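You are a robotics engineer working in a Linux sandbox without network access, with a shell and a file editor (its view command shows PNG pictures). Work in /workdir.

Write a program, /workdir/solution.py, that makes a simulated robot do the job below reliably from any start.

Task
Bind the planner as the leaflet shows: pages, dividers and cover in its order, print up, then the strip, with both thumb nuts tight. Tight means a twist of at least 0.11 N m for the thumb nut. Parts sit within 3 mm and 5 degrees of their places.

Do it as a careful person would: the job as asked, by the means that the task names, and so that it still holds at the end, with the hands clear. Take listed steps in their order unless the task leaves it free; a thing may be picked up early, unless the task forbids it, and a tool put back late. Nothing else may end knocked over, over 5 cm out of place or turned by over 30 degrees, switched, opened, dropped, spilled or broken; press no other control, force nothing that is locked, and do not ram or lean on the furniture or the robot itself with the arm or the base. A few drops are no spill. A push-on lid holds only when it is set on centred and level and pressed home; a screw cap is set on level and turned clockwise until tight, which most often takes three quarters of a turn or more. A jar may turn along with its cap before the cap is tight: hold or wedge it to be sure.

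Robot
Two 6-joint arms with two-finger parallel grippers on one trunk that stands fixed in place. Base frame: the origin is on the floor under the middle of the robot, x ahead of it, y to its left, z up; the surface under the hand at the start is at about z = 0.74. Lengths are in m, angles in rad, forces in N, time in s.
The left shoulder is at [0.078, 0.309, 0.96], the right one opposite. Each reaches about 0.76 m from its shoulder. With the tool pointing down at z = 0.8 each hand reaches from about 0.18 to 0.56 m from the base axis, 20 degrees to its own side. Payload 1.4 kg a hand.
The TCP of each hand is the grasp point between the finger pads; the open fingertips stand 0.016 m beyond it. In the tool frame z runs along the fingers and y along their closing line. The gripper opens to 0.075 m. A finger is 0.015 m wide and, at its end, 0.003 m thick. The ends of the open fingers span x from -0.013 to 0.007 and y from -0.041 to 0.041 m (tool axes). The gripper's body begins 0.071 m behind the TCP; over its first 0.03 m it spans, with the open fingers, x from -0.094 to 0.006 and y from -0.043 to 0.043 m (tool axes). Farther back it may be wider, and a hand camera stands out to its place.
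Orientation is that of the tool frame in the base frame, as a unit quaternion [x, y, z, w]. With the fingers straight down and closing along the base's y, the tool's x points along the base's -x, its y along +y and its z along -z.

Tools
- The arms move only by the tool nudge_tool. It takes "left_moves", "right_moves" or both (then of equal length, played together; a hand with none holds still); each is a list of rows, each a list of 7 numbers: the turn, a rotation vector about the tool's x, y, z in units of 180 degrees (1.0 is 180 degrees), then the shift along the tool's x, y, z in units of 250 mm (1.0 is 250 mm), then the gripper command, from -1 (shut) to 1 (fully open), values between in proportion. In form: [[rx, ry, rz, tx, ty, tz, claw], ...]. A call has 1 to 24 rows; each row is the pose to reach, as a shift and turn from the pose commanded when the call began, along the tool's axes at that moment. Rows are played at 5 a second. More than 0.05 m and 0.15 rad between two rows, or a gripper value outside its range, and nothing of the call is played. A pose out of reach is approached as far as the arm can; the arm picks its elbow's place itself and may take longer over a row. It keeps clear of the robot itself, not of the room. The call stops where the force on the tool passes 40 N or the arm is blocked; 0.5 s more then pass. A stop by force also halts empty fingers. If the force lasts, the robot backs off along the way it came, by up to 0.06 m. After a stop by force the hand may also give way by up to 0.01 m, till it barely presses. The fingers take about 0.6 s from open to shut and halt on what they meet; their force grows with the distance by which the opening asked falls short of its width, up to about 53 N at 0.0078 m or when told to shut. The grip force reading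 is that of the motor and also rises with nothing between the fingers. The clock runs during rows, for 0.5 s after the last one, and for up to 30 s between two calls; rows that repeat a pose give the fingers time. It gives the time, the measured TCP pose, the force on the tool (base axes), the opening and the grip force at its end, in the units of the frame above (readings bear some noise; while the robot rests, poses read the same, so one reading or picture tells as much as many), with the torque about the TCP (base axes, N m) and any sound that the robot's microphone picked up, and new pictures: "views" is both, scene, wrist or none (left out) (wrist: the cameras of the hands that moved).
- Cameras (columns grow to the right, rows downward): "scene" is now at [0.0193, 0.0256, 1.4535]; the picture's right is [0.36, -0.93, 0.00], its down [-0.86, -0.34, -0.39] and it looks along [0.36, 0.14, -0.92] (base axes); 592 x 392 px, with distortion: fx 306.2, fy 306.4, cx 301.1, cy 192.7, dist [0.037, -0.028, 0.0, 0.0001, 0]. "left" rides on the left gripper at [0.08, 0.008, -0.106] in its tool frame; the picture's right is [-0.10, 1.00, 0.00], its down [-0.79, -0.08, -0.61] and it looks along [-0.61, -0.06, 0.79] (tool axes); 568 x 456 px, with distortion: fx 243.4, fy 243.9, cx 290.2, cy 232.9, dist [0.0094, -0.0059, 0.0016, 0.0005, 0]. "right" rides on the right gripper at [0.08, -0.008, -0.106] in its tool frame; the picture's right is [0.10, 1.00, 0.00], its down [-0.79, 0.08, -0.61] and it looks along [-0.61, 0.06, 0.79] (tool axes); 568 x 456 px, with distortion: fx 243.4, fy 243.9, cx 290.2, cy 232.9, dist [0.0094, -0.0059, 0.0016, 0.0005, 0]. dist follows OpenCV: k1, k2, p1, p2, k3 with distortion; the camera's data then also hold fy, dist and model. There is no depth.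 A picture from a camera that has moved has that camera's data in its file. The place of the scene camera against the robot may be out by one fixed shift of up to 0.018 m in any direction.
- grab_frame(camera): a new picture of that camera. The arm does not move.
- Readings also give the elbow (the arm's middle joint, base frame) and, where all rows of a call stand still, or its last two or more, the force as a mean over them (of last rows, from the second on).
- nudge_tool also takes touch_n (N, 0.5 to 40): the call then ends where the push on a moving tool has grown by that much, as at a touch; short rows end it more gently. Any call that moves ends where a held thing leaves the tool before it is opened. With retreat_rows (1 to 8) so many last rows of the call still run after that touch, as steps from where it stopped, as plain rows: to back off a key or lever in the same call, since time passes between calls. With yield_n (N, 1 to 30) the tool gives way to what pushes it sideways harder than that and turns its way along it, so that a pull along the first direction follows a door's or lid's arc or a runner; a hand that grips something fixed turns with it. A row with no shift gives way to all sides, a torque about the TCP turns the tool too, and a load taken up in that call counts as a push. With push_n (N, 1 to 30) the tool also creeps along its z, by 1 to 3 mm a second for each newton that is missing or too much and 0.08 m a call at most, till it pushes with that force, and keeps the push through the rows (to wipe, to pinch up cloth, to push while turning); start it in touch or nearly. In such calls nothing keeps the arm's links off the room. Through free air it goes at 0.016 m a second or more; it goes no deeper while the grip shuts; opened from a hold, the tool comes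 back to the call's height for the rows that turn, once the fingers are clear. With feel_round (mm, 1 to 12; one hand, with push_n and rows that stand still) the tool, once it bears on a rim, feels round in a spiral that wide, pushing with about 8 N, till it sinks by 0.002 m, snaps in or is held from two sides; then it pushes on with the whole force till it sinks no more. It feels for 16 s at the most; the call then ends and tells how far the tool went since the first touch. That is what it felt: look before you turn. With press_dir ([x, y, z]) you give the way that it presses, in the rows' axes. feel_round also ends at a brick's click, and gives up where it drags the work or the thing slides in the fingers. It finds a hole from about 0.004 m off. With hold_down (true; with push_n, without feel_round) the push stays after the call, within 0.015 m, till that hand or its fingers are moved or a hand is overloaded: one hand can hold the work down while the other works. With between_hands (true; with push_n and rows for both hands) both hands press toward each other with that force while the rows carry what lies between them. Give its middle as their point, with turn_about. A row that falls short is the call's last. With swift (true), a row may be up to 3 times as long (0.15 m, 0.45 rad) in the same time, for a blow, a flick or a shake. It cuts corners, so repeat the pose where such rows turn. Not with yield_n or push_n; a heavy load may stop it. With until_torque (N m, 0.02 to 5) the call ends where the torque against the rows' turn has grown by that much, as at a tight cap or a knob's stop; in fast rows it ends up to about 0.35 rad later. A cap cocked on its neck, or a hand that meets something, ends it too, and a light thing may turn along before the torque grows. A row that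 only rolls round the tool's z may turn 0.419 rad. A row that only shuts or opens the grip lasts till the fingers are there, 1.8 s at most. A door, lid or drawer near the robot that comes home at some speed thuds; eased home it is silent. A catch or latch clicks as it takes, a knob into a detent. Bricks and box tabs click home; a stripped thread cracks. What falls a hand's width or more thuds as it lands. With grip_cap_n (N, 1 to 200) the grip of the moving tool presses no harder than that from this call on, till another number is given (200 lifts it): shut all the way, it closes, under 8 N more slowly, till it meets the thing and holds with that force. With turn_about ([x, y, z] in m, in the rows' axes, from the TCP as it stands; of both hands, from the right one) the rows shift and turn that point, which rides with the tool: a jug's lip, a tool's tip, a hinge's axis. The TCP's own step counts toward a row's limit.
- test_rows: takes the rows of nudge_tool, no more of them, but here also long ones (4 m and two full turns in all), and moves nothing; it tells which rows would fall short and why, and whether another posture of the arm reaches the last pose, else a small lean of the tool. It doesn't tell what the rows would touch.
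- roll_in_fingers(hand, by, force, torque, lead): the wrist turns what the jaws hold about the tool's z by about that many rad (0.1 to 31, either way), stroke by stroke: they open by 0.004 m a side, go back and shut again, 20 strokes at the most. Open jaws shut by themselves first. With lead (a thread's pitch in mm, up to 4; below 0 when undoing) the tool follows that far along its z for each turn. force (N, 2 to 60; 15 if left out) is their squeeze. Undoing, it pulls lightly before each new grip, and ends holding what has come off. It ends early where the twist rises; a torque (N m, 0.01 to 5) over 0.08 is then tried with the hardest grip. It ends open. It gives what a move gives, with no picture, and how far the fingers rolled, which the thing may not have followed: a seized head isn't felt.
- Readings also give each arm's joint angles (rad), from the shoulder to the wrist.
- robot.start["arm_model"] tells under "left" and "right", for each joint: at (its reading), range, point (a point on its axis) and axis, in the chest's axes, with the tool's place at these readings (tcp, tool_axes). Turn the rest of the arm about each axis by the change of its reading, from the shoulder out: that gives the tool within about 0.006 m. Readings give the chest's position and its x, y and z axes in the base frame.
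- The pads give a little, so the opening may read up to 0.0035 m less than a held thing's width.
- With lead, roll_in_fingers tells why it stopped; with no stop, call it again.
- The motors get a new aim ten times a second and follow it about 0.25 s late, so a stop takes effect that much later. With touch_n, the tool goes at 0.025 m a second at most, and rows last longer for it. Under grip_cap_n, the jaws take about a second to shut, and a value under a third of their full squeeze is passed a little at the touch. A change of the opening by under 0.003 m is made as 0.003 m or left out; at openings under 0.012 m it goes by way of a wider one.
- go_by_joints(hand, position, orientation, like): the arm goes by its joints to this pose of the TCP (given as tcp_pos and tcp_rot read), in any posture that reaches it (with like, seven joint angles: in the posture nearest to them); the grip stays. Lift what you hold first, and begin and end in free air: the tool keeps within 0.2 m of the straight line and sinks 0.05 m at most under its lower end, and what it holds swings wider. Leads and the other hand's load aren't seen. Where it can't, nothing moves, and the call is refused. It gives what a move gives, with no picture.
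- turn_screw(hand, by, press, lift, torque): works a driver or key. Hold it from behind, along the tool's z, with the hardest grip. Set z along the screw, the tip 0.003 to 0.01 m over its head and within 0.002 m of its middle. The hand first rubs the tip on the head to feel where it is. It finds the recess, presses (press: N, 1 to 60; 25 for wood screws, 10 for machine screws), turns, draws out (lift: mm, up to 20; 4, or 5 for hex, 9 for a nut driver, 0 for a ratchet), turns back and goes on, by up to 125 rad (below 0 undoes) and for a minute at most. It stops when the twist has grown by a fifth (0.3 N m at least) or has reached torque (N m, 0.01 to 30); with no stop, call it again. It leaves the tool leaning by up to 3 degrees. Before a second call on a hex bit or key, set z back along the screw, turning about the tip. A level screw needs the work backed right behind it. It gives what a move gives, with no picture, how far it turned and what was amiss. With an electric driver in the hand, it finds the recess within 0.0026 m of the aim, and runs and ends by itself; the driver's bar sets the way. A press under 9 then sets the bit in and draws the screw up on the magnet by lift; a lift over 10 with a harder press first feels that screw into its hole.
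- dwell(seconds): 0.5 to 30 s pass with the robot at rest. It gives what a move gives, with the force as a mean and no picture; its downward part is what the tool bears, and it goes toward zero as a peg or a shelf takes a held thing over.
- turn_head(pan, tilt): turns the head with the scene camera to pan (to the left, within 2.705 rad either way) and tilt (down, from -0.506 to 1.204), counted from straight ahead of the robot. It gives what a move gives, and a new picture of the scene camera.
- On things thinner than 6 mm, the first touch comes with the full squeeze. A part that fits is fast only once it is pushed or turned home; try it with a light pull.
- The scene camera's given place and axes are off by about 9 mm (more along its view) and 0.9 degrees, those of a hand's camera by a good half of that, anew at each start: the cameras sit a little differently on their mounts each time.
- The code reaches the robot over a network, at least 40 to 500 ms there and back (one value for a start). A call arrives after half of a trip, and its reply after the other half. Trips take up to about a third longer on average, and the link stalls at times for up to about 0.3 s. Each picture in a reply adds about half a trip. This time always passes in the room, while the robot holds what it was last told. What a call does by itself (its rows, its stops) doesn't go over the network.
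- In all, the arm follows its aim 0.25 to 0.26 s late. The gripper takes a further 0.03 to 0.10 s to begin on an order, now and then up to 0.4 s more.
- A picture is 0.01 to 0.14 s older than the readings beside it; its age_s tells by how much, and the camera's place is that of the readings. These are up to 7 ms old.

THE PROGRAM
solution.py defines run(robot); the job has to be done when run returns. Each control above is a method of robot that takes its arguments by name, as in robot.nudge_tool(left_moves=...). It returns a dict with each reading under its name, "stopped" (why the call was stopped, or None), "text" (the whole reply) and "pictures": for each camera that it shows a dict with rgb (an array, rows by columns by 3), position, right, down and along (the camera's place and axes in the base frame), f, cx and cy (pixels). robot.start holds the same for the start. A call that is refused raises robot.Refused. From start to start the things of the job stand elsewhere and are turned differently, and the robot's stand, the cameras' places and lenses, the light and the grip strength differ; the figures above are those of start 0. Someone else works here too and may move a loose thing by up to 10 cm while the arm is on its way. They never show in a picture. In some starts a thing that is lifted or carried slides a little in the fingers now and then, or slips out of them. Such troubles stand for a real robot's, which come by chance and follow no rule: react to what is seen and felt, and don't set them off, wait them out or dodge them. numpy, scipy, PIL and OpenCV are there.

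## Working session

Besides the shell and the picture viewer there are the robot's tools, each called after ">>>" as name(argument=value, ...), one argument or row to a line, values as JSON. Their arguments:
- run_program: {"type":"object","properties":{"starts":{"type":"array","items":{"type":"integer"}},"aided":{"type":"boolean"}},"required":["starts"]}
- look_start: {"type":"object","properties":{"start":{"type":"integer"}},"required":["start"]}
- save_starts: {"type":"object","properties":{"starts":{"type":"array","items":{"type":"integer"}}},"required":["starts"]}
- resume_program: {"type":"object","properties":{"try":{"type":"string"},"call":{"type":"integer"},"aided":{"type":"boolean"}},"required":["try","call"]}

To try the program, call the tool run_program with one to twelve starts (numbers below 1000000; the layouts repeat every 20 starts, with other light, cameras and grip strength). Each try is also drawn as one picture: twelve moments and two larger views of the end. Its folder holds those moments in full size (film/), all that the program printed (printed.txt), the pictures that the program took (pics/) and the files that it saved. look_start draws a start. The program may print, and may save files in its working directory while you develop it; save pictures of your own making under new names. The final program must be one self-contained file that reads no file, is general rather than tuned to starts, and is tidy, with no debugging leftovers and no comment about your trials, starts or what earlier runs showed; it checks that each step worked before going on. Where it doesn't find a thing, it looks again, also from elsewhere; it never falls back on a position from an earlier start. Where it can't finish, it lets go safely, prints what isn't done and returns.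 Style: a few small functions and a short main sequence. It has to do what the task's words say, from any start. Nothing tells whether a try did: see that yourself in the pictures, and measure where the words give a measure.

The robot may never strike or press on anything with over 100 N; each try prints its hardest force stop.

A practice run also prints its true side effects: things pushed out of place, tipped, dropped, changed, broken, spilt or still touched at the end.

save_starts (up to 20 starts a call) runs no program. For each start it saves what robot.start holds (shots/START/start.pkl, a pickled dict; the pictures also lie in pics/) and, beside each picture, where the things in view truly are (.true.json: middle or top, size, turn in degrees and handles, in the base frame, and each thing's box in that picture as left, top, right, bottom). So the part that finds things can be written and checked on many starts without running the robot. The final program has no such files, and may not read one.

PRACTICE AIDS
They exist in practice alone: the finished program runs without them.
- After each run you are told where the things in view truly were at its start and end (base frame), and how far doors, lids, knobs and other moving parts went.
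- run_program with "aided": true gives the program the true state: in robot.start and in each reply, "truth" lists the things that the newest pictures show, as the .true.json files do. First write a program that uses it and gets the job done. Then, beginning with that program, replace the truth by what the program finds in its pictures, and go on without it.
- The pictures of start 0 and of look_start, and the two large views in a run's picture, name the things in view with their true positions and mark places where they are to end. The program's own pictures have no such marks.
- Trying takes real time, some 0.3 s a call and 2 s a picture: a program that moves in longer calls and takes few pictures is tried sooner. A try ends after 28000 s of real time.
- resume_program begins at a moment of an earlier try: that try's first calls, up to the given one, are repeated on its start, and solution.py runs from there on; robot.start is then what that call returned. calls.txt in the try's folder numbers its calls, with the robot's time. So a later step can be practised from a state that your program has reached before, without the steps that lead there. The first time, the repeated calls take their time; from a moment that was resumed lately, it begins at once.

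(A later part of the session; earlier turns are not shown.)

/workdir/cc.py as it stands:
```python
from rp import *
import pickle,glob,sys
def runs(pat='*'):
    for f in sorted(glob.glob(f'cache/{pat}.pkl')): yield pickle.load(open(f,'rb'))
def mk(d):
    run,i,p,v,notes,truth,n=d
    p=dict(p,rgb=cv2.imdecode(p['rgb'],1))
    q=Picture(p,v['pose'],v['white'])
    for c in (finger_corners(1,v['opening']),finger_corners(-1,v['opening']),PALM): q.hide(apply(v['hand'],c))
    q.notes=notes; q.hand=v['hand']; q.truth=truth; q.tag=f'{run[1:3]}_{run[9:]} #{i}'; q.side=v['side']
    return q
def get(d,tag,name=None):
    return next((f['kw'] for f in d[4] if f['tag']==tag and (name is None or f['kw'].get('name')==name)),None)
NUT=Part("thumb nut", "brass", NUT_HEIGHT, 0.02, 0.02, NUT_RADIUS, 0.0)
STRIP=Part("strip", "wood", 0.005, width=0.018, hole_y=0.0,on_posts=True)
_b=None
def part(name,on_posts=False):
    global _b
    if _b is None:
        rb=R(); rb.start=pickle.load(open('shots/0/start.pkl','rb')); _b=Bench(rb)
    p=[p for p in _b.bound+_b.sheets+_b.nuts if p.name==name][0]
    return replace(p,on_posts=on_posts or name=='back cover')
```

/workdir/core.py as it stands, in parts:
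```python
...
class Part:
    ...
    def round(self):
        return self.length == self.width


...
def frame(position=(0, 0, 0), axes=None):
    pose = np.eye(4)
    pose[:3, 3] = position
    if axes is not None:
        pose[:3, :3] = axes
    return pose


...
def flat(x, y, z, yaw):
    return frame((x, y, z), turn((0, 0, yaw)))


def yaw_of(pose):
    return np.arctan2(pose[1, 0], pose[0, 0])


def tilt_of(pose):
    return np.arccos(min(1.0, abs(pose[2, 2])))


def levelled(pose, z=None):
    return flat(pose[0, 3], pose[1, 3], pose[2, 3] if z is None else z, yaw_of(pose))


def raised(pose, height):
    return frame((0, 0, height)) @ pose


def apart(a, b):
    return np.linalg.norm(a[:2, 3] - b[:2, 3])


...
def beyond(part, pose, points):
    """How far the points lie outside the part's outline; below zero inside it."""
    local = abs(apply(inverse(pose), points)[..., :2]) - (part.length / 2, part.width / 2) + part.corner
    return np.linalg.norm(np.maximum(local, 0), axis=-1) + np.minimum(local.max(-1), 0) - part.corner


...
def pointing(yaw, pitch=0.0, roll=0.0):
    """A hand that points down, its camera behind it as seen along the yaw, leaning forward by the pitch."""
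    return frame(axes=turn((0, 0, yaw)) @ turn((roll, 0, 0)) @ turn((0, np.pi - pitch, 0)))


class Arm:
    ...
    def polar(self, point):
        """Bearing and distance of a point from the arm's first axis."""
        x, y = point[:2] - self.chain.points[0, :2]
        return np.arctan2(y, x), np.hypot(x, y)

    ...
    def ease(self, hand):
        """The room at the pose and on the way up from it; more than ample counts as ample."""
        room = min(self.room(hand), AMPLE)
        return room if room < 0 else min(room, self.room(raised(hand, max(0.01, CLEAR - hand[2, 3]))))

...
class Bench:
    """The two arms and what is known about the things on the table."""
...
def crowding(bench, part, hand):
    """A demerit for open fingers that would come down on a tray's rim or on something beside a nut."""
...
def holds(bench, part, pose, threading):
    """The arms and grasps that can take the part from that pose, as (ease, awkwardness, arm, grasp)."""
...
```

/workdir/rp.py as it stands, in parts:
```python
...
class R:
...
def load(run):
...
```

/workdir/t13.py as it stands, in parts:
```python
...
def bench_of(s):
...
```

View /workdir/v/b.png

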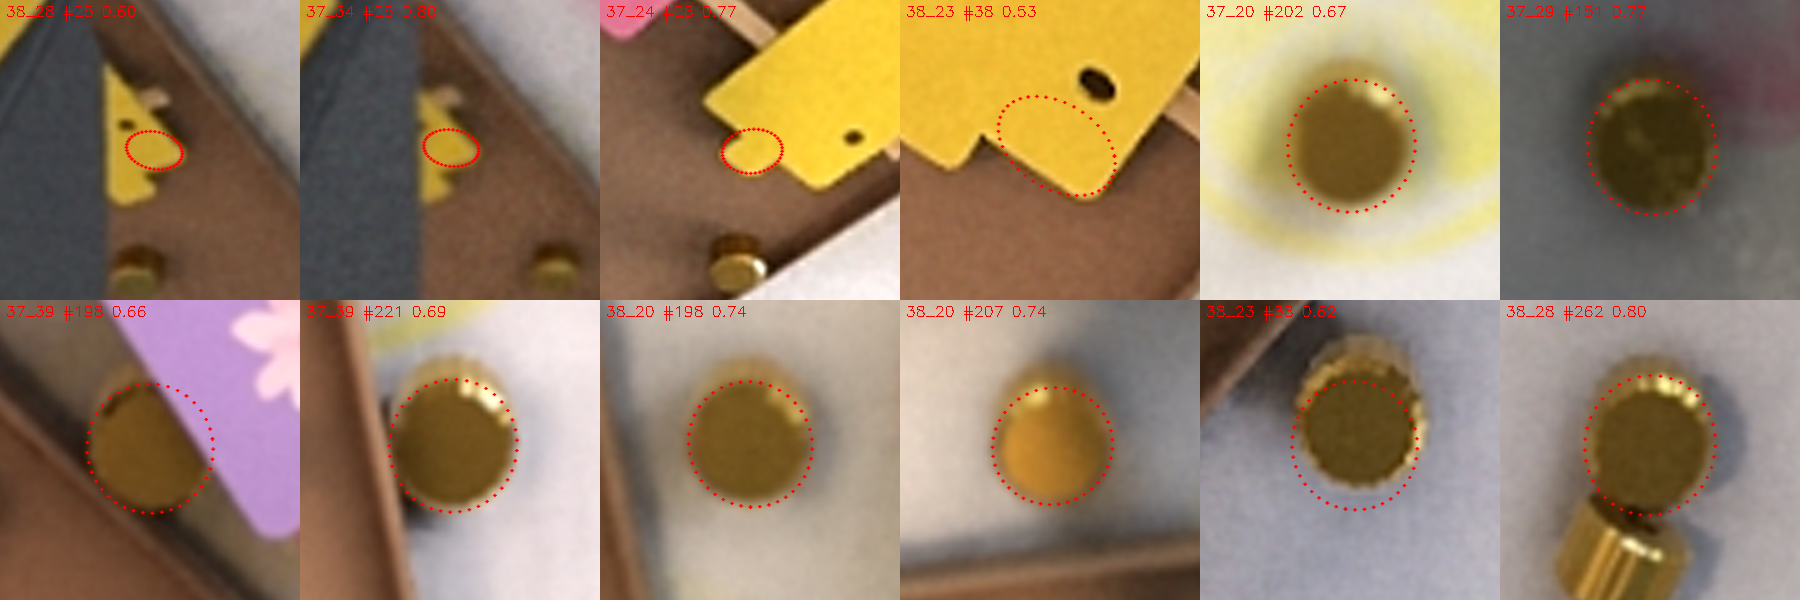

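```bash
cd /workdir; cat > t56.py <<'EOF'
from t13 import *
for s in range(20):
    b=bench_of(s); o=''
    T=[t for c in ('scene','left','right') for t in json.load(open(f'shots/{s}/pics/000_{c}.true.json'))['things'] if 'tray' in t['name']]
    for p in b.sheets: p.on_posts=True
    b.bound[0].pose=flat(.1,.9,.74,0)
    for n in b.nuts:
        d=min((beyond(t,t.pose,n.pose[:3,3]) for t in b.trays),key=abs)
        H=holds(b,n,n.pose,False); e,c,a,g=H[0]
        o+=' | d%4.0f r%.2f %s ease %.2f crowd %.2f pitch %.2f n%3d'%(d*1e3,min(x.polar(n.pose[:3,3])[1] for x in b.arms),a.side[0],e,crowding(b,n,raised(n.pose,-.0175)@g),tilt_of(g),len(H))
    print('%2d'%s,o,' nn %.0f'%(1e3*apart(*[n.pose for n in b.nuts])) if len(b.nuts)>1 else '', max([np.hypot(*(min(b.trays,key=lambda x:np.hypot(*(x.pose[:2,3]-t['centre'][:2]))).pose[:2,3]-t['centre'][:2])) for t in T]).round(3))
EOF
python3 t56.py; python3 tr.py 038_start24 | tail -5 | cut -c1-200
```

```text
 0  | d  22 r0.37 r ease 0.25 crowd 0.00 pitch 0.00 n137 | d -30 r0.46 r ease 0.25 crowd 0.00 pitch 0.00 n 96  nn 173 0.003
 1  | d -39 r0.53 r ease 0.25 crowd 0.00 pitch 0.40 n 39 | d  27 r0.39 l ease 0.25 crowd 0.00 pitch 0.00 n151  nn 183 0.004
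 2  | d -28 r0.52 r ease 0.25 crowd 0.02 pitch 0.15 n 52 | d  13 r0.53 r ease 0.25 crowd 0.00 pitch 0.55 n 45  nn 52 0.004
 3  | d  17 r0.44 r ease 0.25 crowd 0.00 pitch 0.00 n143 | d  16 r0.60 r ease 0.18 crowd 0.06 pitch 0.55 n  5  nn 191 0.004
 4  | d  66 r0.49 r ease 0.25 crowd 0.00 pitch 0.00 n 60 | d -15 r0.53 l ease 0.25 crowd 0.04 pitch 0.55 n 29  nn 333 0.001
 5  | d -34 r0.56 r ease 0.25 crowd 0.00 pitch 0.55 n 23 | d -18 r0.53 l ease 0.25 crowd 0.00 pitch 0.55 n 44  nn 44 0.004
 6  | d -22 r0.60 r ease 0.20 crowd 0.04 pitch 0.55 n 10 | d -19 r0.52 l ease 0.25 crowd 0.00 pitch 0.40 n 63  nn 85 0.004
 7  | d -24 r0.56 l ease 0.25 crowd 0.01 pitch 0.55 n 16 | d -14 r0.49 l ease 0.25 crowd 0.04 pitch 0.20 n 62  nn 71 0.004
 8  | d -79 r0.50 r ease 0.25 crowd 0.00 pitch 0.00 n105 | d -24 r0.55 r ease 0.25 crowd 0.01 pitch 0.40 n 32  nn 61 0.003
 9  | d  25 r0.36 r ease 0.25 crowd 0.00 pitch 0.00 n 77 | d -41 r0.49 r ease 0.25 crowd 0.00 pitch 0.00 n 75  nn 271 0.004
10  | d -96 r0.42 l ease 0.25 crowd 0.00 pitch 0.00 n132 | d -27 r0.44 l ease 0.25 crowd 0.01 pitch 0.00 n 82  nn 89 0.003
11  | d  20 r0.20 r ease 0.25 crowd 0.00 pitch 0.00 n 44 | d-101 r0.38 r ease 0.25 crowd 0.00 pitch 0.00 n 90  nn 235 0.004
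12  | d -45 r0.45 l ease 0.25 crowd 0.00 pitch 0.00 n106 | d -28 r0.40 l ease 0.25 crowd 0.00 pitch 0.00 n 94  nn 68 0.004
13  | d  19 r0.46 l ease 0.25 crowd 0.00 pitch 0.00 n 74 | d -33 r0.50 l ease 0.25 crowd 0.01 pitch 0.00 n 59  nn 78 0.004
14  | d -21 r0.57 l ease 0.25 crowd 0.05 pitch 0.55 n 17 | d -35 r0.53 l ease 0.25 crowd 0.00 pitch 0.40 n 41  nn 45 0.004
15  | d  29 r0.45 l ease 0.25 crowd 0.00 pitch 0.00 n133 | d -32 r0.50 r ease 0.25 crowd 0.00 pitch 0.00 n 85  nn 83 0.004
16  | d  16 r0.53 l ease 0.19 crowd 0.00 pitch 0.15 n 26 | d -26 r0.60 r ease 0.23 crowd 0.02 pitch 0.55 n 10  nn 88 0.004
17  | d -78 r0.47 l ease 0.25 crowd 0.00 pitch 0.00 n132 | d -40 r0.51 l ease 0.25 crowd 0.00 pitch 0.15 n103  nn 43 0.004
18  | d -23 r0.55 l ease 0.25 crowd 0.10 pitch 0.55 n 32 | d -74 r0.47 r ease 0.25 crowd 0.00 pitch 0.00 n 92  nn 85 0.004
19  | d  27 r0.44 l ease 0.25 crowd 0.00 pitch 0.00 n146 | d -39 r0.50 r ease 0.25 crowd 0.00 pitch 0.00 n 64  nn 156 0.003
323#126 misses misses=-0.1 0.3 -13.8 -0.1 0.5 -14.1
326#127 seat pink divider share=0.901 miss=1.3 -0.3 -0.3 -5.0 3.4 -2.8
326#127 state 
328#128 inspect front cover left hint=(611 546 14.3 -97d) found=(612 545 15.8 -98d)
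328#128 state 
```

```bash
cd /workdir; cat > bs.py <<'EOF'
# bench from the k-th state note of a run
from cc import *
def bench_at(run,k=-1):
    st,log=lg.load(run,False); rb=R(); rb.start=st; b=Bench(rb)
    S=[e['kw']['bench'] for e in log if e.get('tag')=='state'][k]
    for a,d in zip(b.arms,S['arms']):
        for key in ('offsets','base','white','eye','trim','caution'): setattr(a,key,d[key])
    for p,d in zip(b.bound[:1]+b.sheets+b.nuts,S['parts']): vars(p).update(d)
    b.bound+=[p for p in b.sheets if p.on_posts]; b.trays=[Part(**t) for t in S['trays']]; b.vacant=S['vacant']
    return b
EOF
cat > t57.py <<'EOF'
from bs import *
b=bench_at('038_start24'); p=b.sheets[6]; print(p.pose[:3,3],[a.offsets for a in b.arms],[a.base[:3,3] for a in b.arms])
H=holds(b,p,p.pose,False); print([(round(e,2),round(c,2),a.side,round(tilt_of(g),2)) for e,c,a,g in H])
arm=b.arms[0]; far = np.sign(np.sin(arm.polar(p.pose[:3, 3])[0] - yaw_of(p.pose)))
edge = levelled(p.pose) @ flat(0, far * (p.width / 2 + .011), 0, far * np.pi / 2)
print([round(arm.ease(edge@pointing(0,x)),2) for x in (.26,.4,.52,.65)],arm.polar(edge[:3,3]),yaw_of(edge))
for yaw in (0.2,0.4,0.6): print([round(arm.ease(edge@pointing(yaw,x)),2) for x in (.26,.4,.52,.65)])
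for lean in (0,.05,.09,.12,.15): print(lean,[[round(max(arm.ease(raised(p.pose,-.006)@flat(0,0,0,f)@frame((-n,0,0.006*np.sin(x)))@pointing(0,x,s*lean)) for f in (0,np.pi) for s in (1,-1)),2) for x in (.26,.4,.52,.65)] for n in (.025,.04)])
EOF
python3 t57.py
```

```text
[0.612 0.545 0.756] [array([ 0.   ,  0.008, -0.004, -0.059,  0.021,  0.01 ]), array([ 0.   ,  0.009,  0.003,  0.017, -0.039,  0.012])] [array([-0.013, -0.009,  0.002]), array([ 0.009, -0.003, -0.   ])]
[]
[np.float64(-0.07), np.float64(-0.07), np.float64(-0.07), np.float64(-0.07)] (np.float64(0.3857388920562143), np.float64(0.6370581256278366)) -0.13171636863317523
[np.float64(-0.07), np.float64(-0.07), np.float64(-0.07), np.float64(-0.07)]
[np.float64(-0.07), np.float64(-0.07), np.float64(-0.07), np.float64(-0.07)]
[np.float64(-0.07), np.float64(-0.07), np.float64(-0.07), np.float64(-0.07)]
0 [[np.float64(-0.07), np.float64(-0.07), np.float64(-0.07), np.float64(-0.07)], [np.float64(-0.07), np.float64(-0.07), np.float64(-0.07), np.float64(-0.07)]]
0.05 [[np.float64(-0.07), np.float64(-0.07), np.float64(-0.07), np.float64(-0.07)], [np.float64(-0.07), np.float64(-0.07), np.float64(-0.07), np.float64(-0.01)]]
0.09 [[np.float64(-0.07), np.float64(-0.07), np.float64(-0.07), np.float64(-0.07)], [np.float64(-0.07), np.float64(-0.07), np.float64(-0.07), np.float64(0.04)]]
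0.12 [[np.float64(-0.07), np.float64(-0.07), np.float64(-0.07), np.float64(0.07)], [np.float64(-0.07), np.float64(-0.07), np.float64(-0.07), np.float64(0.13)]]
0.15 [[np.float64(-0.07), np.float64(-0.07), np.float64(-0.07), np.float64(0.14)], [np.float64(-0.07), np.float64(-0.07), np.float64(0.05), np.float64(0.18)]]
```

```bash
cd /workdir; ls; wc src/*; cat p1.py
```

```text
__pycache__
an1.py
an2.py
an3.py
an4.py
an4b.py
an5.py
an6.py
body.pkl
bs.py
build.py
cache
cache.py
cal.pkl
cc.py
core.py
core_old.py
dev.py
devwrap.py
dry.py
ds.py
e1.py
e10.py
e11.py
e12.py
e13.py
e14.py
e2.py
e3.py
e4.py
e5.py
e6.py
e6b.py
e7.py
e8.py
e9.py
e_state.py
kin.py
lg.py
np_.py
nutpics.pkl
nv.py
o1.txt
o2.txt
o46.txt
o54a.pkl
o54b.pkl
p1.py
p2.py
p3.py
p4.py
p5.py
pics
pv.py
rp.py
runs
shots
solution.py
src
src_018
src_031
src_034
src_037
src_038
st.py
start0
t1.py
t10.py
t11.py
t12.py
t13.py
t14.py
t15.py
t16.py
t17.py
t18.py
t19.py
t2.py
t20.py
t21.py
t22.py
t23.py
t24.py
t25.py
t26.py
t27.py
t28.py
t29.py
t3.py
t30.py
t31.py
t32.py
t33.py
t34.py
t35.py
t36.py
t37.py
t38.py
t39.py
t4.py
t40.py
t41.py
t42.py
t43.py
t44.py
t45.py
t46.py
t47.py
t48.py
t49.py
t5.py
t50.py
t51.py
t52.py
t53.py
t54.py
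t55.py
t56.py
t57.py
t6.py
t7.py
t8.py
t9.py
tr.py
v
view.py
vis.py
  193   815  6193 src/10_head.py
  329  2275 17410 src/20_vision.py
  258  1584 13370 src/30_arm.py
  160   883  7373 src/40_find.py
  117   932  6619 src/50_plan.py
  276  1266 11024 src/60_handle.py
  150   864  7057 src/70_nuts.py
   49   179  1738 src/80_main.py
 1532  8798 70784 total
import re
def sub(path, old, new, count=1):
    s=open(path).read()
    assert s.count(old)>=1, (path, old[:60])
    assert count!=1 or s.count(old)==1, ('many', path, old[:60])
    open(path,'w').write(s.replace(old,new))
def func(path, name, new):
    s=open(path).read()
    m=re.search(r'(?ms)^def %s\(.*?(?=^\S|\Z)'%name, s.replace('\ndef %s('%name,'\ndef %s('%name))
    start=s.index('def %s('%name) if s.startswith('def %s('%name) else s.index('\ndef %s('%name)+1
    rest=s[start+4:]
    m=re.search(r'\n\n\n\S', rest)
    end=start+4+(m.start()+1 if m else len(rest))
    open(path,'w').write(s[:start]+new.strip('\n')+'\n'+s[end:] if new.strip() else s[:start]+s[end+2:])
```

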